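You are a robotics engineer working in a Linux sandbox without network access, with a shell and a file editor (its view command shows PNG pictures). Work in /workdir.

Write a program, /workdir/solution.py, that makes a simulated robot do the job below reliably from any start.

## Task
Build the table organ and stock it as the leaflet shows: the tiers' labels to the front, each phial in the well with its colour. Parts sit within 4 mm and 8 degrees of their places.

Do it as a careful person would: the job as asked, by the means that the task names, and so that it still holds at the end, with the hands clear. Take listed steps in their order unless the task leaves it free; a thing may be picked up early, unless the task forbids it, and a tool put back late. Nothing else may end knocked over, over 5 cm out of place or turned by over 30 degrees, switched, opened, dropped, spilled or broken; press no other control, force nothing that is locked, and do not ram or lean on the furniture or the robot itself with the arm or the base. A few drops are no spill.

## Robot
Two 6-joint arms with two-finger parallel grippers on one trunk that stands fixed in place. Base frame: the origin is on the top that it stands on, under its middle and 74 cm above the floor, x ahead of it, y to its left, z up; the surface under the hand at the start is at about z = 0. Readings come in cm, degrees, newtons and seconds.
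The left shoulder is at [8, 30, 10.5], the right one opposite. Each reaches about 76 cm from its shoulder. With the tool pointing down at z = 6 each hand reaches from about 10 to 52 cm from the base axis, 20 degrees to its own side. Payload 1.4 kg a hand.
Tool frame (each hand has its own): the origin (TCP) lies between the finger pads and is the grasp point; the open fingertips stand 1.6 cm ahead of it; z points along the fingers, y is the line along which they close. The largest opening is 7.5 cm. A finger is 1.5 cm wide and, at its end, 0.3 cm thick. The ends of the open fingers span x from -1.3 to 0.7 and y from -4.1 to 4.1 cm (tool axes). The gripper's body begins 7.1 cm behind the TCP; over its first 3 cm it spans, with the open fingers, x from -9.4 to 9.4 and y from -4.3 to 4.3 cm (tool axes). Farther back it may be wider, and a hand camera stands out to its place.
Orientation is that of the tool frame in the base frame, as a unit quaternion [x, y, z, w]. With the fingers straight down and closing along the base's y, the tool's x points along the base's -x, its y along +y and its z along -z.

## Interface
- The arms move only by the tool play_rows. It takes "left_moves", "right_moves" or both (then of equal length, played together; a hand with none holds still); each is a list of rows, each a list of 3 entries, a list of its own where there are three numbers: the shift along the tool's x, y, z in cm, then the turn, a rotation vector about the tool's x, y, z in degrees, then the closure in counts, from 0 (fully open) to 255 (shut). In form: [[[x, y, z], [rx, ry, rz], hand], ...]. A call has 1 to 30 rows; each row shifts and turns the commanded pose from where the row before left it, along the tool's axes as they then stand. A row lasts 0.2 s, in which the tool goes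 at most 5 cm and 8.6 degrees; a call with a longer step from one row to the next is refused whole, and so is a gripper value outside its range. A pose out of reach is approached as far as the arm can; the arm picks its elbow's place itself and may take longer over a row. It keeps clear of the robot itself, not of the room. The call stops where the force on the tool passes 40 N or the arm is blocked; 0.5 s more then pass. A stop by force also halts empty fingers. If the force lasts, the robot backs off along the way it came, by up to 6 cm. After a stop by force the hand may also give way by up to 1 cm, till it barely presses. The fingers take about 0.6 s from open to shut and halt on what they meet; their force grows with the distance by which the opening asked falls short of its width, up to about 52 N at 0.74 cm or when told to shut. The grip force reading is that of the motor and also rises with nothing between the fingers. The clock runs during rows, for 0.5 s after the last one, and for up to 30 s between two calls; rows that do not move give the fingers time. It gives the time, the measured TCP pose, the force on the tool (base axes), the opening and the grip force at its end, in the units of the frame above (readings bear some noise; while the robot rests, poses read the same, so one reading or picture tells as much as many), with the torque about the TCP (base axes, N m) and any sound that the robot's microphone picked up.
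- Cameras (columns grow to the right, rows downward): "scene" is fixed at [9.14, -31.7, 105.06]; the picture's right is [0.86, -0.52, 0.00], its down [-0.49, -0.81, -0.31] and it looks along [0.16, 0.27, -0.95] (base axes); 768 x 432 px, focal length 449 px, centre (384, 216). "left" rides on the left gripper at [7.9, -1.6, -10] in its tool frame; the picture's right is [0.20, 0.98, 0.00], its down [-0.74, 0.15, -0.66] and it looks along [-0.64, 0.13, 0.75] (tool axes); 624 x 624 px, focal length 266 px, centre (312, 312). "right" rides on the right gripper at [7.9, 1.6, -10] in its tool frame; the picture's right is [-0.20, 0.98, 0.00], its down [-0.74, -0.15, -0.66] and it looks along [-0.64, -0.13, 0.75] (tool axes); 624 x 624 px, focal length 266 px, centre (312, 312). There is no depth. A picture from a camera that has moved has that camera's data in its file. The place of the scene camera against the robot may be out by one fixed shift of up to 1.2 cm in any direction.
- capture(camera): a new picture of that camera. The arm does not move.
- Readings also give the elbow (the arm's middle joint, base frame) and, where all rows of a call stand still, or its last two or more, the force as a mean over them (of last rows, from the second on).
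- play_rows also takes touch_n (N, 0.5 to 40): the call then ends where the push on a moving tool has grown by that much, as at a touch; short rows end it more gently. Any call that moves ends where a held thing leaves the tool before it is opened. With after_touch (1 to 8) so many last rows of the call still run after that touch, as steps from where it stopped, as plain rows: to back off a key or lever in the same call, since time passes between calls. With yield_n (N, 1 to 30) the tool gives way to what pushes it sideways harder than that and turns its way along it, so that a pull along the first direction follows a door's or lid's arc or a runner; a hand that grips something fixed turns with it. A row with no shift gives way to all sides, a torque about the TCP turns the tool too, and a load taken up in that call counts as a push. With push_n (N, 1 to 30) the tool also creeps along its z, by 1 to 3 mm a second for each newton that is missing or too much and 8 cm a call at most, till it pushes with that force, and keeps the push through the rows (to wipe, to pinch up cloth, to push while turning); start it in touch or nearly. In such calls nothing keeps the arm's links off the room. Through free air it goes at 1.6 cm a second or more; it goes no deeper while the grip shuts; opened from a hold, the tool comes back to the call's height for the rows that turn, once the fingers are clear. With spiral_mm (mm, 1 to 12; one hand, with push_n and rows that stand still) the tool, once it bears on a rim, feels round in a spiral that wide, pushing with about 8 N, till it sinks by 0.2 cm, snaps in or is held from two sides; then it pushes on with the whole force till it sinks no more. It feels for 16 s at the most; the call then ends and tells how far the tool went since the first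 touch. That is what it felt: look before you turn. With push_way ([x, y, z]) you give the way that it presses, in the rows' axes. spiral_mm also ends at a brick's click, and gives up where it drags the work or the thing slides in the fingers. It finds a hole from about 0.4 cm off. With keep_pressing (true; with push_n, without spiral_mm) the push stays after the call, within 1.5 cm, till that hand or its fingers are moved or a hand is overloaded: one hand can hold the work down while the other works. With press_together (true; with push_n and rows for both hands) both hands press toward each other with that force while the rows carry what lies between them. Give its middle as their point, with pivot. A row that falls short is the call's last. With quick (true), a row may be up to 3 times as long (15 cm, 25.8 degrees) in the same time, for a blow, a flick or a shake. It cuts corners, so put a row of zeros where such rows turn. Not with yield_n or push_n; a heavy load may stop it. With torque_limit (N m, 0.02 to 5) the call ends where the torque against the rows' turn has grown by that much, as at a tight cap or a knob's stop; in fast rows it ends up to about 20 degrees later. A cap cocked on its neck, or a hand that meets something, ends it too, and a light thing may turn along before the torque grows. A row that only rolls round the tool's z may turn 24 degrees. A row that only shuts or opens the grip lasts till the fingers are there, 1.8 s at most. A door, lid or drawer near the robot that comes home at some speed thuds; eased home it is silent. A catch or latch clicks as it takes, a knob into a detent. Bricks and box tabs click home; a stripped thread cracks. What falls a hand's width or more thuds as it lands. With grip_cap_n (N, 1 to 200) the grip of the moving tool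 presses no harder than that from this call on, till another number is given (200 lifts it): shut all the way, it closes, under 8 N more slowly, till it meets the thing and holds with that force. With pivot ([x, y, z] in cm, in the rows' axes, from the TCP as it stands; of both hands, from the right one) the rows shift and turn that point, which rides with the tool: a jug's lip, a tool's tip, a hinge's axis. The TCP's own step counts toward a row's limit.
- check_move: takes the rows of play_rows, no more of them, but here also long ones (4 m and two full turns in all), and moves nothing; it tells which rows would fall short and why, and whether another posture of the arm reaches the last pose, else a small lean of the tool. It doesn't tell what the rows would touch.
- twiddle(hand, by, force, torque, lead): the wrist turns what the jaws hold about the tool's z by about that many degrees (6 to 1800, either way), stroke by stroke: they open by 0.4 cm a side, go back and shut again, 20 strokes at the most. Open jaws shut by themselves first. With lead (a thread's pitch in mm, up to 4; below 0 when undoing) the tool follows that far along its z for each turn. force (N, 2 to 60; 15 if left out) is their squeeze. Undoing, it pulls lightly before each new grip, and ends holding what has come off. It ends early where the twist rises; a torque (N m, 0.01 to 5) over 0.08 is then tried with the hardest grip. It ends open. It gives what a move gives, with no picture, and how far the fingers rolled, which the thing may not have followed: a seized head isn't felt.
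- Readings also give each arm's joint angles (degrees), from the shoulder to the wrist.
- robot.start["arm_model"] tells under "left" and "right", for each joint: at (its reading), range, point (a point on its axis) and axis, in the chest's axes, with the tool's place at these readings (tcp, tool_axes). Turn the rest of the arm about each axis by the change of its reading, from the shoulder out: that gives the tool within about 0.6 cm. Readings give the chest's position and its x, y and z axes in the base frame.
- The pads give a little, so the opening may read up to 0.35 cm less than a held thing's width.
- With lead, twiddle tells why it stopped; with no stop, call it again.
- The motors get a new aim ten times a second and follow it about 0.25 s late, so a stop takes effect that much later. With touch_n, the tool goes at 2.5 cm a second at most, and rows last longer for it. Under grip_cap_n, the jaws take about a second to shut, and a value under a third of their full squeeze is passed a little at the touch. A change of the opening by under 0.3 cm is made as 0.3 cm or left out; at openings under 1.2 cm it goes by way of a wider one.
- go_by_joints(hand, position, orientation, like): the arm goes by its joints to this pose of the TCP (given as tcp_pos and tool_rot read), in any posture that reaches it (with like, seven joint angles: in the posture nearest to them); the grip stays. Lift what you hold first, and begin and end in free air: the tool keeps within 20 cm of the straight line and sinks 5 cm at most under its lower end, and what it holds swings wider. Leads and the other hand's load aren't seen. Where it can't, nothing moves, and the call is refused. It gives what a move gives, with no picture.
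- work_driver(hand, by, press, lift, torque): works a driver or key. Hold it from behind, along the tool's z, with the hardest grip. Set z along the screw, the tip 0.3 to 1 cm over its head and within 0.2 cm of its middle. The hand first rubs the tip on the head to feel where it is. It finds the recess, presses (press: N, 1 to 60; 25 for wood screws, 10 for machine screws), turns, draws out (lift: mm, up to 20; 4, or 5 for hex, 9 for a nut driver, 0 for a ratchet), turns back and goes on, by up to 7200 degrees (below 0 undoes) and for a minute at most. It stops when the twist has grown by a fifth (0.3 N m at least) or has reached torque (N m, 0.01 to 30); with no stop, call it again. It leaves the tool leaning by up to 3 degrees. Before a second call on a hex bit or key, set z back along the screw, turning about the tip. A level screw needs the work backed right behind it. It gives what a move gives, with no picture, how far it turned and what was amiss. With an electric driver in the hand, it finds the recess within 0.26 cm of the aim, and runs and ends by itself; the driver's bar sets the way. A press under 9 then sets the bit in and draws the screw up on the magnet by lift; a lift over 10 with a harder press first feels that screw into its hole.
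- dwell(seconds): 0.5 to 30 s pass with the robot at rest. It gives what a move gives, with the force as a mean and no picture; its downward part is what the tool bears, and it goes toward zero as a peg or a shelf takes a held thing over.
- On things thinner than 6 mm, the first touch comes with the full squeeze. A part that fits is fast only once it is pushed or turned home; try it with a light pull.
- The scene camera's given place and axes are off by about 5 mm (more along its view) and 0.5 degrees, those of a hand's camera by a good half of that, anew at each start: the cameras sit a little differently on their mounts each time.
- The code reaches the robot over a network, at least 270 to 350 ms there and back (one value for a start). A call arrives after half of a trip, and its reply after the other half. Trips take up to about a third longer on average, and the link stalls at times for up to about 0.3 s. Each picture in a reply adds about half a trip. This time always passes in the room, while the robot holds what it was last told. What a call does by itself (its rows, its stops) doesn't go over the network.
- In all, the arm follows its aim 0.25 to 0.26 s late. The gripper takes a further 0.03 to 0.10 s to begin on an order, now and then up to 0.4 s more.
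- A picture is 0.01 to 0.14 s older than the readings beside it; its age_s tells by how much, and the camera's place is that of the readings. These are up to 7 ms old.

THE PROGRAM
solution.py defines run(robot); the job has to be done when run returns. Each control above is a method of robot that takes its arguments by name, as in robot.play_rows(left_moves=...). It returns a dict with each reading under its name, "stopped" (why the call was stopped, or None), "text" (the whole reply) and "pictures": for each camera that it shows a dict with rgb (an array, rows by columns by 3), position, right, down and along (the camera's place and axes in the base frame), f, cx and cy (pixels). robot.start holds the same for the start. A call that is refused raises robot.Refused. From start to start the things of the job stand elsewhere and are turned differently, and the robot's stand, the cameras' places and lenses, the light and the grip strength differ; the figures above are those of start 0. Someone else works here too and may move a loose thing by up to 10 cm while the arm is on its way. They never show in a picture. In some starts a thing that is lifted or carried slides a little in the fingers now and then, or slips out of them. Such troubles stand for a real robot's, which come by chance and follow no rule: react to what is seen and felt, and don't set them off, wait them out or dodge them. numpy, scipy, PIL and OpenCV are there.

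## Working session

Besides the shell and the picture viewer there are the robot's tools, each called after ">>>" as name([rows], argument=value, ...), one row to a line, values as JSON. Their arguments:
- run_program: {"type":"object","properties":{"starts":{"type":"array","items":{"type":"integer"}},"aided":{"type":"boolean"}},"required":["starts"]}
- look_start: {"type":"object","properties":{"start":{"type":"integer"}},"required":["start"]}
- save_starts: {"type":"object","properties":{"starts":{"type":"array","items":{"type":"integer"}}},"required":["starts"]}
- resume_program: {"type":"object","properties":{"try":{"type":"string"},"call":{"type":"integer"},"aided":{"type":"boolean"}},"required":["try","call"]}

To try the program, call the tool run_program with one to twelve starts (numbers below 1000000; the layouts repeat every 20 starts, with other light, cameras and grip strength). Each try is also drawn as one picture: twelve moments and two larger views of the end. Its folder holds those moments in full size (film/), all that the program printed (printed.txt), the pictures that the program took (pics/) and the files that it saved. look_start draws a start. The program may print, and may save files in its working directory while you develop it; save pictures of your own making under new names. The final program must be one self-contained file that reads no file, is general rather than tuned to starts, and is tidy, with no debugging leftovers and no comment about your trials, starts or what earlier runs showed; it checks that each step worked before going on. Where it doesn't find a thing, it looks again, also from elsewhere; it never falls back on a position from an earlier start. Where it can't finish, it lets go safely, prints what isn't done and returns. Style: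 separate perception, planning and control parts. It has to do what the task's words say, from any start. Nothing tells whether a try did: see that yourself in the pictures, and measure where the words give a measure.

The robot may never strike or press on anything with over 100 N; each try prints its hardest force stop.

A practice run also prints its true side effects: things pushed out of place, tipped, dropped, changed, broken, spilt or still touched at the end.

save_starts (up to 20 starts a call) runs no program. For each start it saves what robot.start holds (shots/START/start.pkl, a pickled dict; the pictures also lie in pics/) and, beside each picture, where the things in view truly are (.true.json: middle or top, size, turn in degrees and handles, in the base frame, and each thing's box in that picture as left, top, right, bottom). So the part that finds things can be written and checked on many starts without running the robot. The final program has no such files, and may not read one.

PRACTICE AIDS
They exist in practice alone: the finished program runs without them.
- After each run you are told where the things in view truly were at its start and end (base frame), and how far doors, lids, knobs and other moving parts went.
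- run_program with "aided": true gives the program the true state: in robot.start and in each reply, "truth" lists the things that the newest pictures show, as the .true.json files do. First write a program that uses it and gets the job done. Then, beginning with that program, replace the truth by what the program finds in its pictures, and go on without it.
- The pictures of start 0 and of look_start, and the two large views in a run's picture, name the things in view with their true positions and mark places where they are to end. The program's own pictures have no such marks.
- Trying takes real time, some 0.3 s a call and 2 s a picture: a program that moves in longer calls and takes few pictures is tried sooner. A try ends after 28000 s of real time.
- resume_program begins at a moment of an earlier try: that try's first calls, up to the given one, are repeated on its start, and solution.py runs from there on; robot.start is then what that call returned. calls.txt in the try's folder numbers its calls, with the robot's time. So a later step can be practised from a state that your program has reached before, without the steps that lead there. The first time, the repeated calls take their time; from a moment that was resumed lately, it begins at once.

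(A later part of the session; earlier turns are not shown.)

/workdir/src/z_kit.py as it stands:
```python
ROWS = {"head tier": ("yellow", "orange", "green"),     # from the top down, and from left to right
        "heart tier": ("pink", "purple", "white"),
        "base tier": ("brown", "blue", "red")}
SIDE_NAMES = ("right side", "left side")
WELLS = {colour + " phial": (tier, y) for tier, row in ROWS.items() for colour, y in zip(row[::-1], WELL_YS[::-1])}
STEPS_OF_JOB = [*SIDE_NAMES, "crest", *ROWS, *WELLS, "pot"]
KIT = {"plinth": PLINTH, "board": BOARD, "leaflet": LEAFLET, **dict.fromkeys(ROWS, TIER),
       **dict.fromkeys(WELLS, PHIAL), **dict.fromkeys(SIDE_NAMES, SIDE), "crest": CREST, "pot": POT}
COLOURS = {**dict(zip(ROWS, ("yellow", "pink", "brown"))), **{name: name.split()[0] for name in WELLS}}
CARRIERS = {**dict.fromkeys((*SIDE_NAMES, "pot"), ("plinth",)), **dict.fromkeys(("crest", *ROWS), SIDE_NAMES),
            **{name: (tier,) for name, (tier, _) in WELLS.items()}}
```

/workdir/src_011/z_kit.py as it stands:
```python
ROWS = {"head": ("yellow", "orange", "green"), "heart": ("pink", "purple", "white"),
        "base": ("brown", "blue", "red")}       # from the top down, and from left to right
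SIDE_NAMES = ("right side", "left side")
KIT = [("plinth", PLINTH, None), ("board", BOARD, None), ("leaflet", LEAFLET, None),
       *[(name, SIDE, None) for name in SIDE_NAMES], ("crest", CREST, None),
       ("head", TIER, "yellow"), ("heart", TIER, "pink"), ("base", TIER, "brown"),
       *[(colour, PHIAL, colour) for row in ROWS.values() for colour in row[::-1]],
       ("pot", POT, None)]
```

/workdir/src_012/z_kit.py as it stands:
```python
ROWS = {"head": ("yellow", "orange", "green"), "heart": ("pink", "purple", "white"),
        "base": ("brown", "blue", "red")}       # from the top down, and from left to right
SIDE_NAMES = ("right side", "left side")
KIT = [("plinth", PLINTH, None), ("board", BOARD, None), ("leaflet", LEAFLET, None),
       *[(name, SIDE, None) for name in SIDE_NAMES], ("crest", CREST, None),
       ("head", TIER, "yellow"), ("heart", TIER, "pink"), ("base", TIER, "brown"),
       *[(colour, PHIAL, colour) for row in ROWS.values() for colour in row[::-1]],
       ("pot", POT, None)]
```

```bash
cd /workdir; ls; wc -l src/*.py solution.py; cat build.sh; ls runs
```

```text
G.json
an.py
ba.py
ba2.py
build.sh
cs.py
d1.py
dev_solution.py
g1.py
g2.py
g3.py
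geo.py
ke.py
ke2.py
lb.py
lf.py
lib0.py
m.py
ov.py
pics
pq.py
pq2.py
rl.py
runs
shots
solution.py
src
src_011
src_012
start0
sv.py
t1.py
tab.py
tp.py
tq.py
tr.py
ts.py
tt.py
v
vw.py
    98 src/a_geometry.py
   459 src/b_models.py
    88 src/c_world.py
   452 src/d_perception.py
   226 src/d_search.py
    29 src/dev_log.py
    11 src/dev_truth.py
   342 src/e_planning.py
   384 src/f_control.py
   121 src/g_job.py
    13 src/z_kit.py
  2212 solution.py
  4435 total
#!/bin/bash
# build.sh [final | RUNPREFIX CALL]
cd /workdir/src
cat a_geometry.py b_models.py z_kit.py dev_log.py c_world.py d_perception.py $(ls d_search.py 2>/dev/null) e_planning.py f_control.py g_job.py > ../dev_solution.py
cd ..
if [ "$1" = final ]; then grep -v '#DEV' dev_solution.py > solution.py; else cp dev_solution.py solution.py; fi
if [ -n "$2" ]; then python -c "
import glob;f=glob.glob('runs/$1*/state_$2.pkl')[0];open('solution.py','a').write('\nDEV_N=$2\nDEV_STATE='+repr(open(f,'rb').read())+'\n');print(f)"; fi
python -c "import solution"
002_start1
003_start0
004_start4
005_start0
005_start12
005_start9
006_start12
007_start0
008_start0
009_start0
010_start0
011_start0
012_start21
012_start25
012_start28
012_start37
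```

```bash
cd /workdir; cat src/a_geometry.py src/b_models.py
```

```text
"""Builds the table organ and stocks it as the leaflet shows.

The hand cameras find the parts by their edges and colours. One Kalman filter tracks the
parts together with the errors of the two arms. A planner picks grips and paths that are
clear, and each part is seated by touch and looked at afterwards.
Lengths are in cm, poses are 4 x 4 matrices in the base frame.
"""
from collections import namedtuple
from contextlib import suppress
from functools import cached_property, lru_cache, partial

import cv2
import numpy as np
from scipy.optimize import linear_sum_assignment
from scipy.spatial.transform import Rotation

RANDOM = np.random.default_rng(1)

# ======================================================================================
# Geometry
# ======================================================================================

X, Y, Z = 0, 1, 2
POINT_DOWN = np.diag([-1.0, 1.0, -1.0, 1.0])


def shift(x=0.0, y=0.0, z=0.0):
    """Translation; like all helpers here, it takes arrays as well."""
    offset = np.stack(np.broadcast_arrays(x, y, z), -1)
    pose = np.tile(np.eye(4), offset.shape[:-1] + (1, 1))
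    pose[..., :3, 3] = offset
    return pose


def turn(axis, degrees):
    angle = np.radians(degrees)
    i, j = (axis + 1) % 3, (axis + 2) % 3
    pose = np.tile(np.eye(4), np.shape(angle) + (1, 1))
    pose[..., i, i] = pose[..., j, j] = np.cos(angle)
    pose[..., j, i] = np.sin(angle)
    pose[..., i, j] = -np.sin(angle)
    return pose


def frame(rotation, position):
    pose = np.eye(4)
    pose[:3, :3] = Rotation.from_matrix(rotation).as_matrix()
    pose[:3, 3] = position
    return pose


def inverse(pose):
    back = pose.copy()
    back[..., :3, :3] = pose[..., :3, :3].swapaxes(-1, -2)
    back[..., :3, 3:] = -back[..., :3, :3] @ pose[..., :3, 3:]
    return back


def carry(pose, points):
    return points @ pose[..., :3, :3].swapaxes(-1, -2) + pose[..., None, :3, 3]


def nudge(pose, twist):
    """Shifts a pose and turns it about its own origin; the twist is in the outer axes."""
    twist = np.asarray(twist, float)
    rotation = Rotation.from_rotvec(twist[..., 3:].reshape(-1, 3)).as_matrix()
    rotation = rotation.reshape(twist.shape[:-1] + (3, 3)) @ pose[..., :3, :3]
    moved = np.tile(np.eye(4), rotation.shape[:-2] + (1, 1))
    moved[..., :3, :3] = rotation
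    moved[..., :3, 3] = pose[..., :3, 3] + twist[..., :3]
    return moved


def twist_between(start, end):
    rotation = end[..., :3, :3] @ start[..., :3, :3].swapaxes(-1, -2)
    angle = Rotation.from_matrix(rotation.reshape(-1, 3, 3)).as_rotvec()
    offset = end[..., :3, 3] - start[..., :3, 3]
    return np.concatenate([offset, angle.reshape(offset.shape)], -1)


def spread(cm, degrees):
    """Six standard deviations of a twist."""
    return np.r_[np.broadcast_to(cm, 3), np.radians(np.broadcast_to(degrees, 3))]


def length(vectors):
    return np.linalg.norm(vectors, axis=-1)


def unit(vectors):
    return vectors / (length(vectors)[..., None] + 1e-12)


def tool_pose(point, heading, tilt):
    """The fingers point down at the point, leaning by tilt toward the heading."""
    return shift(*point) @ turn(Z, heading) @ turn(Y, -np.asarray(tilt)) @ POINT_DOWN


# ======================================================================================
# Models of the kit and of the robot
# ======================================================================================

# The tool's pose on the part, the part's width there, the opening to come in with, a cost,
# and the way (tool axes) along which the open hand leaves.
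Grip = namedtuple("Grip", "pose width opening cost away", defaults=[(0, 0, -5.5)])


STEP = 0.15     # between the samples on an edge

# Brightness, red over green and blue over green, all as logarithms.
PAINTS = {"wood": (4.75, 0.33, -0.48), "dark wood": (4.5, 0.35, -0.27), "black": (4.0, 0.17, -0.12),
          "white": (5.4, 0.07, -0.11), "yellow": (5.05, 0.17, -0.87), "orange": (4.95, 0.52, -0.6),
          "green": (4.7, -0.4, -0.54), "pink": (5.15, 0.44, 0.03), "purple": (4.85, 0.35, 0.4),
          "brown": (4.6, 0.36, -0.3), "blue": (4.8, -0.22, 0.32), "red": (4.65, 0.9, -0.17)}


class Shape:
    """A part in its own frame: origin at the middle of its foot, front toward -x."""

    def __init__(self, name):
        self.name = name
        self.points = np.zeros((0, 3))      # samples on the edges
        self.tangents = np.zeros((0, 3))
        self.outlines = np.zeros((0, 4))    # samples on round sides: axis point, +-radius
        self.boxes = np.zeros((0, 2, 3))    # solids: low and high corner
        self.drums = np.zeros((0, 5))       # solids: x, y, radius, bottom, top
        self.spots = np.zeros((0, 3))       # points on the faces, with their paints
        self.paints = []
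        self.grips = []
        self.twins = np.eye(4)[None]        # turns that leave the part as it was
        self.rests = [np.eye(4)]            # the ways it can lie on a level top, upright first
        self.racks = []                     # where the board has a rack for it
        self.keys = np.zeros((1, 3))        # the points that have to meet its seat
        self.way_in = shift(z=[0, -0.5])     # poses over the rim of its seat
        self.round = False
        self.watched = False                # the other hand's camera helps to seat it
        self.squeeze = 200

    def add_edge(self, points, tangents):
        self.points = np.vstack([self.points, points])
        self.tangents = np.vstack([self.tangents, np.broadcast_to(tangents, points.shape)])

    def line(self, start, end):
        start, way = np.array(start, float), np.subtract(end, start)
        count = max(2, round(length(way) / STEP))
        self.add_edge(start + (np.arange(count)[:, None] + 0.5) / count * way, unit(way))

    def loop(self, corners):
        for start, end in zip(corners, corners[1:] + corners[:1]):
            self.line(start, end)

    def rectangle(self, xs, ys, z):
        self.loop([(xs[i], ys[j], z) for i, j in ((0, 0), (1, 0), (1, 1), (0, 1))])

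    def circle(self, x, y, z, radius):
        angle = np.linspace(0, 2 * np.pi, round(2 * np.pi * radius / STEP), endpoint=False)
        out = np.c_[np.cos(angle), np.sin(angle), 0 * angle]
        self.add_edge([x, y, z] + radius * out, np.cross([0, 0, 1], out))

    def box(self, xs, ys, zs):
        self.boxes = np.vstack([self.boxes, np.sort(np.transpose([xs, ys, zs]), 0)[None]])

    def block(self, xs, ys, zs):
        self.box(xs, ys, zs)
        for z in zs:
            self.rectangle(xs, ys, z)
        for x in xs:
            for y in ys:
                self.line((x, y, zs[0]), (x, y, zs[1]))

    def drum(self, x, y, radius, zs, outlined=False):
        self.drums = np.vstack([self.drums, (x, y, radius, *zs)])
        if outlined:
            heights = np.arange(zs[0] + STEP / 2, zs[1], STEP)
            self.outlines = np.vstack([self.outlines, [(x, y, z, way * radius)
                                                       for way in (-1, 1) for z in heights]])

    def paint(self, name, xs, ys, zs):
        spots = np.stack(np.meshgrid(xs, ys, zs), -1).reshape(-1, 3)
        self.spots = np.vstack([self.spots, spots])
        self.paints += [name] * len(spots)

    def paint_round(self, name, radius, zs):
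        for angle in np.arange(12) * np.pi / 6:
            self.paint(name, radius * np.cos(angle), radius * np.sin(angle), zs)

    def finish(self, *lying):
        reach = self.drums[:, 2:3]
        corners = np.vstack([self.boxes.reshape(-1, 3), self.points,
                             np.c_[self.drums[:, :2] - reach, self.drums[:, 3]],
                             np.c_[self.drums[:, :2] + reach, self.drums[:, 4]]])
        limits = np.transpose([corners.min(0), corners.max(0)])
        self.corners = np.stack(np.meshgrid(*limits), -1).reshape(-1, 3)
        self.middle = limits.mean(1)
        self.radius = length(self.corners - self.middle).max()
        inner = RANDOM.uniform(*limits.T, (3000, 3))
        self.core = inner[self.distance(inner) < -0.3][:30]
        self.rests += [self.grounded(attitude) for attitude in lying]
        return self

    def grounded(self, poses):
        """The poses, raised or lowered till the part just touches z = 0."""
        return shift(z=-carry(poses, self.corners)[..., Z].min(-1)) @ poses

    def edges_from(self, eye):
        """Edge samples and their tangents, with the outlines as seen from the eye."""
        toward, radius = eye[:2] - self.outlines[:, :2], self.outlines[:, 3:]
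        sine = np.minimum(abs(radius) / length(toward)[:, None], 1)
        toward = unit(toward)
        rim = self.outlines[:, :3].copy()
        rim[:, :2] += abs(radius) * sine * toward
        rim[:, :2] += radius * np.sqrt(1 - sine ** 2) * toward[:, ::-1] * [1, -1]
        return (np.vstack([self.points, rim]),
                np.vstack([self.tangents, np.tile([0, 0, 1.0], (len(rim), 1))]))

    def hides(self, eye, points, skin=0.04):
        """Which of the points lie behind this part as seen from the eye."""
        ray = points - eye
        end = 1 - 0.1 / length(ray)[:, None]
        with np.errstate(all="ignore"):
            low = (self.boxes[:, 0] + skin - eye) / ray[:, None]
            high = (self.boxes[:, 1] - skin - eye) / ray[:, None]
            enter, leave = np.minimum(low, high).max(2), np.maximum(low, high).min(2)
            hidden = ((enter < leave) & (enter < end) & (leave > 0)).any(1)
            offset = eye[:2] - self.drums[:, :2]
            a, b = (ray[:, :2] ** 2).sum(1)[:, None], ray[:, :2] @ offset.T
            root = np.sqrt(b * b - a * ((offset ** 2).sum(1) - (self.drums[:, 2] - skin) ** 2))
            low = (self.drums[:, 3] + skin - eye[2]) / ray[:, 2:]
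            high = (self.drums[:, 4] - skin - eye[2]) / ray[:, 2:]
            enter = np.maximum((-b - root) / a, np.minimum(low, high))
            leave = np.minimum((-b + root) / a, np.maximum(low, high))
            return hidden | ((enter < leave) & (enter < end) & (leave > 0)).any(1)

    def distance(self, points):
        """Signed distance of the points from the solids."""
        x, y, z = np.ascontiguousarray(points.T)
        nearest = np.full(len(points), np.inf)
        outside = [[np.maximum(lo - v, v - hi) for v, lo, hi in zip((x, y, z), *box)]
                   for box in self.boxes]
        outside += [[np.hypot(x - cx, y - cy) - radius, np.maximum(bottom - z, z - top)]
                    for cx, cy, radius, bottom, top in self.drums]
        for parts in outside:
            away = np.sqrt(sum(np.maximum(part, 0) ** 2 for part in parts))
            nearest = np.minimum(nearest, away + np.minimum(np.maximum.reduce(parts), 0))
        return nearest

    @cached_property
    def hull(self):
        """Balls that stand for the part while it is carried."""
        axes = [np.linspace(lo, hi, int((hi - lo) / 1.5) + 2)
                for lo, hi in zip(self.corners.min(0), self.corners.max(0))]
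        inner = np.stack(np.meshgrid(*axes), -1).reshape(-1, 3)
        points = np.vstack([inner[self.distance(inner) < 0.05], self.points[::12]])
        return np.c_[points, np.zeros(len(points))]


BOARD_TOP = 1.2
PLINTH_TOP = 1.59
CHANNEL_X, CHANNEL_Y, CHANNEL_TOP = 2.0, 8.8, 2.76
RING_X, RING_TOP = -9.19, 2.39
STEPS = ((-8.48, 2.38), (-3.57, 4.96), (1.44, 7.57))     # front edge and height
PIN_XS, PIN_HEIGHT = (-6.2, -1.19, 3.82), 1.43
POST_X, POST_TOP, FORK_X, FORK_BOTTOM = 6.34, 14.98, 7.41, 12.52
TIER_TOP, WELL_FLOOR, WELL_YS = 1.67, 0.5, (5.0, 0.0, -5.0)
RACK_X, SIDE_RACK_YS, CREST_RACK_Y = 1.0, (14.5, 19.0), -14.5
LEAFLET_LEAN = 29.2
FOOT = 0.03     # a part's rounded bottom edge shows this far up


def board_shape():
    """The work board with its racks, in the frame of the plinth that stands on it."""
    shape = Shape("board")
    shape.rectangle((-12.48, 14.31), (-39.3, 40.9), FOOT)
    shape.box((-12.48, 14.31), (-39.3, 40.9), (-BOARD_TOP, 0))
    for y, gap in zip((*SIDE_RACK_YS, CREST_RACK_Y), (0.74, 0.74, 0.62)):
        for way in (-1, 1):
            ys = (y + way * gap, y + way * (gap + 0.51))
            shape.box((RACK_X - 6, RACK_X + 6), ys, (0, 1.2))
            shape.rectangle((RACK_X - 6, RACK_X + 6), ys, 1.2)
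    return shape.finish()


def plinth_shape():
    shape = Shape("plinth")
    shape.block((-11.43, 11.35), (-10.95, 10.95), (FOOT, PLINTH_TOP))
    ends, inner = (CHANNEL_X - 9.1, CHANNEL_X + 9.1), (CHANNEL_X - 8.54, CHANNEL_X + 8.54)
    for y in (-CHANNEL_Y, CHANNEL_Y):
        for z in (PLINTH_TOP, CHANNEL_TOP):
            shape.rectangle(ends, (y - 1.24, y + 1.24), z)
        for way in (-1, 1):
            shape.line((inner[0], y + way * 0.54, 2.58), (inner[1], y + way * 0.54, 2.58))
            shape.box(ends, (y + way * 0.54, y + way * 1.24), (PLINTH_TOP, 2.58))
            shape.box(ends, (y + way * 0.9, y + way * 1.24), (PLINTH_TOP, CHANNEL_TOP))
        for xs in zip(ends, inner):
            shape.line((xs[1], y - 0.54, 2.72), (xs[1], y + 0.54, 2.72))
            shape.box(xs, (y - 1.24, y + 1.24), (PLINTH_TOP, CHANNEL_TOP))
    for z, radius in ((RING_TOP, 1.56), (RING_TOP, 1.72), (PLINTH_TOP, 1.72)):
        shape.circle(RING_X, 0, z, radius)
    shape.drum(RING_X, 0, 1.71, (PLINTH_TOP, RING_TOP))
    shape.paint("dark wood", (-4, 0, 4, 8), (-5, 0, 5), PLINTH_TOP)
    shape.paint("dark wood", -9.3, (-9, -7, -4, 4, 7, 9), PLINTH_TOP)
    return shape.finish()


def leaflet_shape():
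    """The sheet lies in the y-z plane of this frame; its stand is behind it."""
    shape = Shape("leaflet")
    shape.loop([(0, -21.1, 0), (0, 21.1, 0), (0, 21.1, 30.15), (0, -21.1, 30.15)])
    for depth, bottom in ((1, 0), (4, 2), (9, 5), (14, 7.6)):
        shape.box((0, depth), (-21.1, 21.1), (bottom, 30.15 - 0.5 * bottom))
    shape.paint("white", -0.05, np.linspace(-19, 19, 9), (0.5, 29.7))
    shape.paint("white", -0.05, (-20.6, 20.6), np.linspace(3, 27, 6))
    shape.rests = [shift(z=0.2) @ turn(Y, LEAFLET_LEAN)]
    return shape.finish()


def side_shape():
    shape = Shape("side")
    fronts = [x for x, _ in STEPS] + [POST_X]
    slot = (FORK_X - 0.435, FORK_X + 0.435)
    profile = [(-8.48, FOOT)]
    for (x, z), back, pin in zip(STEPS, fronts[1:], PIN_XS):
        profile += [(x, z), (back, z)]
        shape.box((x, 8.48), (-0.485, 0.485), (0, z))
        shape.drum(pin, 0, 0.345, (z, z + 1.2), outlined=True)
        for height, radius in ((0, 0.345), (1.28, 0.345), (PIN_HEIGHT, 0.2)):
            shape.circle(pin, 0, z + height, radius)
        shape.paint("wood", (x + 1.2, x + 3.6), (-0.5, 0.5), (z - 0.7, z / 2 + 0.6))
        shape.paint("wood", (x + 0.8, x + 4), 0, z)
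        shape.paint("wood", x, 0, z - 0.6)
    profile += [(POST_X, POST_TOP), (slot[0], POST_TOP), (slot[0], FORK_BOTTOM),
                (slot[1], FORK_BOTTOM), (slot[1], POST_TOP), (8.48, POST_TOP), (8.48, FOOT)]
    for y in (-0.485, 0.485):
        shape.loop([(x, y, z) for x, z in profile])
    for x, z in profile:
        shape.line((x, -0.45, z), (x, 0.45, z))
    shape.box((POST_X, 8.48), (-0.485, 0.485), (0, FORK_BOTTOM))
    for xs in ((POST_X, slot[0]), (slot[1], 8.48)):
        shape.box(xs, (-0.485, 0.485), (0, POST_TOP))
    shape.paint("wood", FORK_X, (-0.5, 0.5), (3, 6, 9, 11.5))
    shape.paint("wood", POST_X, 0, (9.5, 12))
    shape.keys = np.array([(-8.5, 0, 0), (8.5, 0, 0)])
    shape.racks = [shift(RACK_X, y) @ turn(Z, way) for y in SIDE_RACK_YS for way in (0, 180)]
    # The channel's ends have no lead-in: the heel goes in first and slides back to the wall.
    x, z, pitch = np.transpose([(-0.35, 0, 3), (-0.35, -0.5, 3), (0.2, -0.5, 3), (0.2, -0.5, 0)])
    shape.way_in = shift(8.5 + x, 0, z) @ turn(Y, pitch) @ shift(-8.5)
    # By the top step; by the post from the front or from behind; across the post when it lies flat.
    for x, z, heading, cost in ((2.9, 5.7, 0, 0), (3.4, 6.1, 0, 0.3), (FORK_X, 11.8, 0, 4), (FORK_X, 11.8, 180, 4)):
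        for tilt in range(25 if z < 7 else 15, 61, 5):
            shape.grips.append(Grip(tool_pose((x, 0, z), heading, tilt), 0.94, 2.6, cost + abs(tilt - 35) / 20))
    for heading in (-90, 90):
        for tilt in (-45, -52, -60):
            tips = tool_pose((FORK_X, 0, 10.9), heading, tilt)
            shape.grips.append(Grip(tips @ shift(z=-1.75), 2.1, 3.8, 8, (0, 0, -3.5)))
    return shape.finish(turn(X, 90), turn(X, -90))


def crest_shape():
    shape = Shape("crest")
    shape.block((-0.363, 0.363), (-10.34, 10.34), (0.08, 4.35))
    for way in (-1, 1):
        shape.block((-0.67, 0.67), (way * 7.57, way * 8.12), (1.42, 4.36))
    shape.paint("dark wood", (-0.38, 0.38), (-9.4, -6.8, 6.8, 9.4), (1.8, 3.2))
    shape.paint("dark wood", (-0.38, 0.38), (-4, 0, 4), 3.9)
    shape.paint("dark wood", 0, np.linspace(-6, 6, 5), 4.3)
    shape.twins = turn(Z, np.array([0, 180]))
    shape.racks = [shift(RACK_X, CREST_RACK_Y) @ turn(Z, 90)]
    shape.watched = True
    x, z, pitch = np.transpose([(0.25, 0, -7), (0.25, -0.1, -7), (-0.3, -0.3, -7), (-0.3, -0.7, -6),
                                (-0.1, -1, 0)])
    shape.way_in = shift(x, 0, z) @ turn(Y, pitch)
    shape.keys = np.array([(0, -CHANNEL_Y, 0), (0, CHANNEL_Y, 0)])
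    for y, z, cost in ((0, 3.4, 0), (1.5, 3.3, 0.6), (-3, 3.3, 1.5)):
        for tilt in range(10, 61, 5):
            pose = tool_pose((0, y, z), 90, tilt)
            shape.grips.append(Grip(pose, 0.72, 2.6, cost + abs(tilt - 30) / 20, 3.4 * pose[Z, :3]))
    # By its top and bottom edges, when it lies flat.
    for heading in (-90, 90):
        for tilt in (10, 20, 30, 40):
            tips = shift(0.05, 0, 2.2) @ turn(Y, -90) @ tool_pose((0, 0, 0), heading, tilt)
            shape.grips.append(Grip(tips @ shift(z=-1.55), 4.3, 5.8, 8, (0, 0, -3.5)))
    return shape.finish(turn(Y, 90))


def tier_shape():
    shape = Shape("tier")
    shape.block((-2.3, 2.3), (-10, 10), (FOOT, TIER_TOP))
    for y in (-CHANNEL_Y, CHANNEL_Y):
        shape.circle(0, y, TIER_TOP, 0.4)
    for y in WELL_YS:
        shape.circle(0, y, TIER_TOP, 1.4)
    shape.paint("own", (-1.6, 0, 1.6), (-7.4, -2.5, 2.5, 7.4), TIER_TOP)
    shape.paint("own", (-1.5, 1.5), (-9.3, 9.3), (0, TIER_TOP))
    shape.paint("own", (-2.3, 2.3), (-9, 9), 0.8)
    shape.keys = np.array([(0, -CHANNEL_Y, 0), (0, CHANNEL_Y, 0)])
    # A finger in each of two wells; one in the middle well and one on the front; right across.
    for x, y, headings, width, opening, cost in (
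            (0, -2.5, (0, 180), 2.1, 3.9, 0), (0, 2.5, (0, 180), 2.1, 3.9, 0),
            (-1.75, 0, (-90, 90), 0.8, 2.6, 1.5), (0, 0, (-90, 90), 4.55, 6.0, 0)):
        for heading in headings:
            for tilt in (10, 15, 20, 25, 30):
                tips = tool_pose((x, y, WELL_FLOOR + 0.42), heading, tilt)
                shape.grips.append(Grip(tips @ shift(0.05, 0, -1.55), width, opening,
                                        cost + abs(tilt - 20) / 15, (0, 0, -3.5)))
    return shape.finish(turn(Y, 90), turn(Y, 180), turn(Y, 270))


def round_grips(shape, heights, width):
    """Grips at each lean, from straight above to that for a piece that lies on its side."""
    shape.round, shape.squeeze = True, 35
    shape.twins = turn(Z, np.arange(0, 360, 10))
    for height, cost in heights:
        for tilt in [*range(15, 66, 5), *range(80, 131, 10), -60, -70, -80]:
            pose = tool_pose((0, 0, height), 0, tilt) @ shift(z=-0.4 if 0 < tilt < 55 else -0.75)
            shape.grips.append(Grip(pose, width, width + 1.55, cost + min(abs(tilt - 30), 40) / 20))


def phial_shape():
    shape = Shape("phial")
    shape.drum(0, 0, 1.35, (0.13, 3.61), outlined=True)
    shape.drum(0, 0, 1.05, (4.29, 5.92), outlined=True)
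    shape.drum(0, 0, 1.05, (3.4, 4.5))
    for z, radius in ((0.13, 1.35), (1.27, 1.35), (4.29, 1.05), (5.92, 1.05)):
        shape.circle(0, 0, z, radius)
    shape.paint("own", (-0.45, 0, 0.45), (-0.45, 0, 0.45), 5.95)
    shape.paint_round("own", 1.06, 5.1)
    shape.paint_round("black", 1.36, 0.65)
    round_grips(shape, ((2.9, 0), (3.2, 0.3)), 2.65)
    return shape.finish(turn(Y, 90))


def pot_shape():
    shape = Shape("pot")
    shape.drum(0, 0, 1.37, (0, 3.39), outlined=True)
    for z, radius in ((FOOT, 1.37), (3.39, 1.37), (3.39, 1.13)):
        shape.circle(0, 0, z, radius)
    shape.drum(0, 0, 0.6, (3.39, 6.1))
    shape.paint_round("white", 1.41, (0.9, 2.5))
    shape.paint_round("black", 0.88, 3.4)
    shape.paint("white", (-0.2, 0.2), (-0.2, 0.2), 6.1)
    shape.paint("white", (-0.6, 0.6), (-0.6, 0.6), -0.01)
    round_grips(shape, ((2.4, 0), (2.7, 0.3)), 2.7)
    return shape.finish(turn(Y, 90))


BOARD, PLINTH, LEAFLET = board_shape(), plinth_shape(), leaflet_shape()
SIDE, CREST, TIER, PHIAL, POT = side_shape(), crest_shape(), tier_shape(), phial_shape(), pot_shape()

# Cuts through a finger: z, near and far x, thickness (tool axes).
FINGER = ((1.55, 0.8, -0.55, 0.3), (0.8, 0.8, -1.2, 0.33), (0, 0.8, -1.8, 0.42),
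          (-0.7, 0.8, -2.35, 0.55), (-1.4, 0.8, -2.9, 0.7), (-2.5, 0.7, -3.8, 1.25),
          (-3.8, 0.6, -5.5, 1.85), (-5.1, 0.5, -7.9, 2.5), (-6.3, 0.5, -9.2, 2.5))


def hand_balls(opening, sign):
    """Balls (centre, radius) that stand for the hand; sign is -1 for the left one."""
    balls = []
    for z, near, far, thickness in FINGER:
        for x in np.linspace(near, far, round((near - far) / (1 - z / 6)) + 1):
            for y in (opening / 2, opening / 2 + thickness):
                balls += [(x, y, z, 0), (x, -y, z, 0)]
    for x in np.linspace(-8.7, -0.9, 6):
        balls += [(x, y, -7.3, 0.9) for y in np.linspace(-3.6, 3.6, 5)]
    balls += [(x, y, -9.4, 2.2) for x in (-7.6, -4.8, -2) for y in (-2.5, 0, 2.5)]
    balls += [(-4.4, 0, -17.5, 9), (8.73, 1.7 * sign, -11.2, 2.3)]
    balls += [(x, 0.2 * x * sign, -12, 1.3) for x in (2, 4, 6)]
    return np.array(balls)


def finger_outline(opening):
    """The edges of the open fingers that the hand's camera sees."""
    shape = Shape("fingers")
    near = ((0.81, 0.1, 1.55), (0.81, 0.65, -1.36), (0.51, 2.5, -5.14), (0.51, 2.5, -6.3))
    far = ((0.81, 0, 1.55), (-0.53, 0, 1.55), (-2.19, 0, -0.5), (-3.22, 0, -2.1), (-4.34, 0, -3.7))
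    for way in (-1, 1):
        for chain in (near, far):
            chain = (np.array(chain) + [0, opening / 2, 0]) * [1, way, 1]
            for start, end in zip(chain, chain[1:]):
                shape.line(start, end)
    return shape.finish()


def fixture_shape():
    """The camera pole between the arms, and the arms' feet."""
    shape = Shape("fixtures")
    shape.drum(2, 0, 5, (0, 60))
    for y in (-30, 30):
        shape.drum(6, y, 6, (0, 15))
    return shape.finish()


def idle_hand_shape():
    shape = Shape("hand")
    shape.box((-10, 1), (-6.5, 6.5), (-7, 1.6))
    shape.box((-14, 11), (-6, 6), (-27, -7))
    return shape.finish()


FIXTURES, IDLE_HAND = fixture_shape(), idle_hand_shape()


class Linkage:
    """One arm's kinematics. The left arm (sign -1) is the mirror image of the right one."""

    UPPER, FORE, BEND, WRIST = 26.4, 25.22, -13.76, 7.4
    SHOULDER, HAND = np.array([2.0, 10.5]), np.array([4.4, 0.0, 16.65])
    LOW = np.array([-110, -80, 28, -87, 12, -117])
    HIGH = np.array([110, 110, 160, 87, 168, 117])

    def __init__(self, sign):
        self.sign = sign
        self.foot = np.array([6.0, -30.0 * sign, 0.0])

    def links(self, joints):
        """Shoulder, elbow, pitch joint and wrist as (reach, height), and the last link's angle."""
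        angles = np.cumsum(joints[..., 1:4], -1) + [0, self.BEND, 0]
        steps = np.stack([np.sin(np.radians(angles)), np.cos(np.radians(angles))], -1)
        steps = steps * [[self.UPPER], [self.FORE], [self.WRIST]]
        steps = np.concatenate([0 * steps[..., :1, :] + self.SHOULDER, steps], -2)
        return np.cumsum(steps, -2), angles[..., 2]

    def forward(self, joints):
        points, pitch = self.links(joints)
        return (shift(*self.foot) @ turn(Z, self.sign * joints[..., 0])
                @ shift(points[..., 3, 0], 0, points[..., 3, 1]) @ turn(Y, pitch)
                @ turn(X, self.sign * (joints[..., 4] - 90))
                @ turn(Z, self.sign * joints[..., 5]) @ shift(*self.HAND))

    def backward(self, tool):
        """Joint angles for a tool pose; out of reach, the elbow comes out below its range."""
        wrist = tool[..., :3, 3] - tool[..., :3, :3] @ self.HAND - self.foot
        swing = np.degrees(np.arctan2(wrist[..., Y], wrist[..., X]))
        axes = turn(Z, -swing) @ tool
        pitch = np.arctan2(axes[..., 0, 2], axes[..., 2, 2]) % (2 * np.pi)
        yaw = -np.degrees(np.arcsin(np.clip(axes[..., 1, 2], -1, 1)))
        roll = np.degrees(np.arctan2(axes[..., 1, 0], axes[..., 1, 1]))
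        out = length(wrist[..., :2]) - self.WRIST * np.sin(pitch) - self.SHOULDER[0]
        up = wrist[..., Z] - self.WRIST * np.cos(pitch) - self.SHOULDER[1]
        cosine = (out ** 2 + up ** 2 - self.UPPER ** 2 - self.FORE ** 2) / (2 * self.UPPER * self.FORE)
        fold = np.arccos(np.clip(cosine, -1, 1))
        lean = np.degrees(np.arctan2(out, up) - np.arctan2(
            self.FORE * np.sin(fold), self.UPPER + self.FORE * np.cos(fold)))
        elbow = np.degrees(fold) - self.BEND
        return np.stack([self.sign * swing, lean, elbow, np.degrees(pitch) - lean - elbow,
                         90 + self.sign * yaw, self.sign * roll], -1)

    def margin(self, joints):
        """Degrees left to the nearest end of a joint's useful range."""
        return np.minimum(joints - self.LOW, self.HIGH - joints).min(-1)

    def gravity_levers(self, joints):
        """How far the hand's weight sinks per turn of each joint, in units of 30 cm a radian."""
        probes = joints[..., None, :] + np.vstack([np.zeros(6), np.eye(6)])
        height = (self.forward(probes) @ [-4, 0, -11, 1])[..., Z]
        return np.degrees(height[..., :1] - height[..., 1:]) / 30
```

```bash
cd /workdir; cat src/z_kit.py src/dev_log.py src/c_world.py
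```

```text
ROWS = {"head tier": ("yellow", "orange", "green"),     # from the top down, and from left to right
        "heart tier": ("pink", "purple", "white"),
        "base tier": ("brown", "blue", "red")}
SIDE_NAMES = ("right side", "left side")
WELLS = {colour + " phial": (tier, y) for tier, row in ROWS.items() for colour, y in zip(row[::-1], WELL_YS[::-1])}
STEPS_OF_JOB = [*SIDE_NAMES, "crest", *ROWS, *WELLS, "pot"]
KIT = {"plinth": PLINTH, "board": BOARD, "leaflet": LEAFLET, **dict.fromkeys(ROWS, TIER),
       **dict.fromkeys(WELLS, PHIAL), **dict.fromkeys(SIDE_NAMES, SIDE), "crest": CREST, "pot": POT}
COLOURS = {**dict(zip(ROWS, ("yellow", "pink", "brown"))), **{name: name.split()[0] for name in WELLS}}
CARRIERS = {**dict.fromkeys((*SIDE_NAMES, "pot"), ("plinth",)), **dict.fromkeys(("crest", *ROWS), SIDE_NAMES),
            **{name: (tier,) for name, (tier, _) in WELLS.items()}}


import pickle, time as _time  #DEV
np.set_printoptions(suppress=True,precision=2,linewidth=250,legacy='1.25')  #DEV
DEV=dict(log=None,n=0,t=0,t0=_time.time())  #DEV
def log(*a):  #DEV
    if DEV['log'] is None: DEV['log']=open('log.txt','w')  #DEV
    print(f"{DEV['n']:3d}",*a,file=DEV['log'],flush=True)  #DEV
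def record(reply,arm,rows,options):  #DEV
    DEV['n']+=1;DEV['t']=reply['t']  #DEV
    with open('calls.pkl','ab') as f: pickle.dump(dict(n=DEV['n'],arm=arm.name,rows=rows,options=options,reply={k:v for k,v in reply.items() if k!='pictures'}),f)  #DEV
    if reply['stopped'] and 'as much as was asked' not in reply['stopped']: log('  STOP',reply['stopped'][:200])  #DEV
    for l in reply.get('text','').splitlines():  #DEV
        if any(k in l for k in('sound','thud','click','heard')): log('  SOUND',l[:150])  #DEV
def record_look(driver,picture,before):  #DEV
    DEV['n']+=1;DEV['cap']=DEV.get('cap',0)+1;w=driver.world;e=twist_between(before,picture.camera);q=getattr(picture,'quality',{})  #DEV
    log('  look',picture.arm.name[0],e[:3],np.degrees(e[3:]),len(picture.matched),' '.join(f"{t.name[:4]}:{v*100:.0f}/{picture.counts[t]}{'!'*t.missed}" for t,v in q.items() if v<.55-.1*(t.name=='board') or t.holder))  #DEV
    with open('looks.pkl','ab') as f: pickle.dump(dict(other=picture.arm.other.joints,mount=picture.arm.mount,n=DEV['n'],cap=DEV['cap'],arm=picture.arm.name,camera=picture.camera,width=picture.arm.width,joints=picture.arm.joints,errors=picture.arm.errors.copy(),poses={t.name:t.pose for t in w.known()},held=[t.name for t in w.known() if t.holder],quality={t.name:(v,picture.counts[t]) for t,v in q.items()}),f)  #DEV
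def dev_start(robot,world):  #DEV
    pass  #DEV
def dev_save(job):  #DEV
    w=job.world;pickle.dump(dict(cov=w.cov,arms=[(a.errors,a.mount,a.seen_at,job.driver.closure[a]) for a in w.arms],things={n:{k:v for k,v in vars(t).items() if k not in('shape','holder')} for n,t in w.things.items()}),open(f"state_{DEV['n']+DEV.get('n0',0)}.pkl",'wb'))  #DEV
    if globals().get('DEV_STOP') and DEV['n']>=DEV_STOP:  #DEV
        for t in w.known(): log('  at',t.name,carry(t.pose,t.shape.middle[None])[0],round(np.degrees(np.arctan2(t.pose[1,0],t.pose[0,0]))),round(t.pose[2,2],2),t.label_votes)  #DEV
        raise SystemExit  #DEV
def dev_load(job):  #DEV
    if 'DEV_STATE' not in globals(): return False  #DEV
    s=pickle.loads(DEV_STATE);w=job.world;w.cov=s['cov'];DEV['n0']=DEV_N  #DEV
    for a,v in zip(w.arms,s['arms']): a.errors,a.mount,a.seen_at,job.driver.closure[a]=v  #DEV
    for n,v in s['things'].items(): vars(w[n]).update(v)  #DEV
    return True  #DEV
# ======================================================================================
# Perception: what is believed about the arms and the things
# ======================================================================================

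BASE, JOINTS, SAG, MOUNT, SLACK = (slice(6 * i, 6 * i + 6) for i in range(5))
STANDING = spread((0.25, 0.25, 0.02), (0.15, 0.15, 1.5))    # doubt about a thing just found on a top
TUMBLED = spread(0.25, 2.5)                                 # and about one that may lean on something
SLIDE = spread((0.5, 0.02, 0.5), (0.5, 8, 0.5))             # how a thing may slide between the fingers
MATCHED = 0.5       # the share of a part's edges that has to be found where they should be


class Arm:
    """One arm: its readings, and the errors by which the hand lies off them."""

    def __init__(self, name, start, slot):
        self.name = name
        self.sign = -1 if name == "left" else 1
        self.linkage = Linkage(self.sign)
        self.slots = slice(slot, slot + 30)
        self.errors = np.zeros(30)
        self.errors[BASE] = spread((0.1, -0.15 * self.sign, -0.1), (0, -0.9, 0))
        self.errors[JOINTS] = (-0.15, 0.25, 0.35, -0.25, -1.3, 0)
        self.errors[SAG] = (0, 0.33, -0.16, 1.14, 4.4, 0.1)
        self.load = self.other = None
        self.read(start)
        self.seen_at = self.joints
        self.size, self.focal, self.centre = np.array([624, 624]), 266.4, np.array([311.5, 311.5])  #DEV
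        if name not in start.get("pictures", {}): return  #DEV
        view = start["pictures"][name]
        self.size = np.array(view["rgb"].shape[1::-1])
        self.focal, self.centre = view["f"], np.array([view["cx"], view["cy"]]) - 0.5
        axes = np.transpose([view["right"], view["down"], view["along"]])
        self.mount = inverse(self.reading) @ frame(axes, view["position"])

    SLACK_SPREAD = np.array([0.04, 0.05, 0.05, 0.1, 0.1, 0.12])
    PRIOR = np.r_[spread(0.3, 0.3), 0.3, 0.4, 0.4, 0.7, 0.7, 2.5,
                  0.01, 0.15, 0.15, 0.4, 1.0, 0.3, spread(0.3, 0.25), SLACK_SPREAD]

    def read(self, reply):
        rotation = Rotation.from_quat(reply[self.name + "_tool_rot"]).as_matrix()
        self.reading = frame(rotation, reply[self.name + "_tcp_pos"])
        self.joints = self.linkage.backward(self.reading)
        self.width = reply[self.name + "_gripper_width"]
        self.force = np.array(reply[self.name + "_ft_force"])

    def tool(self, joints=None, errors=None):
        """Where the tool truly is at these joint readings."""
        joints = self.joints if joints is None else joints
        errors = self.errors if errors is None else errors
        sag = errors[..., SAG] * self.linkage.gravity_levers(joints)
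        foot = shift(*self.linkage.foot)
        return (nudge(foot, errors[..., BASE]) @ inverse(foot)
                @ self.linkage.forward(joints + errors[..., JOINTS] + errors[..., SLACK] + sag))

    def camera(self, errors=None):
        errors = self.errors if errors is None else errors
        return self.tool(errors=errors) @ nudge(self.mount, errors[..., MOUNT])

    def joints_for(self, tool, rounds=3):
        """The joint readings at which the tool truly has this pose."""
        joints = self.linkage.backward(tool)
        for _ in range(rounds):
            aim = self.linkage.forward(joints) @ inverse(self.tool(joints)) @ tool
            joints = self.linkage.backward(aim)
        return joints


class Thing:
    def __init__(self, name, slot):
        self.name, self.shape = name, KIT[name]
        self.slots = slice(slot, slot + 6)
        self.local = None       # pose in the base frame, or in the tool frame while it is held
        self.holder = None
        self.missed = False     # the last good view of its place didn't show it
        self.fell_at = None     # where it slipped out of a hand, till it is found again
        self.seated = False
        self.label_votes = 0    # a tier: views that bear out which face has the label
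        self.cap_misses = []    # a phial: how unlike each colour its cap was, view by view

    @property
    def pose(self):
        return self.holder.tool() @ self.local if self.holder else self.local

    @property
    def paints(self):
        return np.array([COLOURS[self.name] if paint == "own" else paint for paint in self.shape.paints])
```

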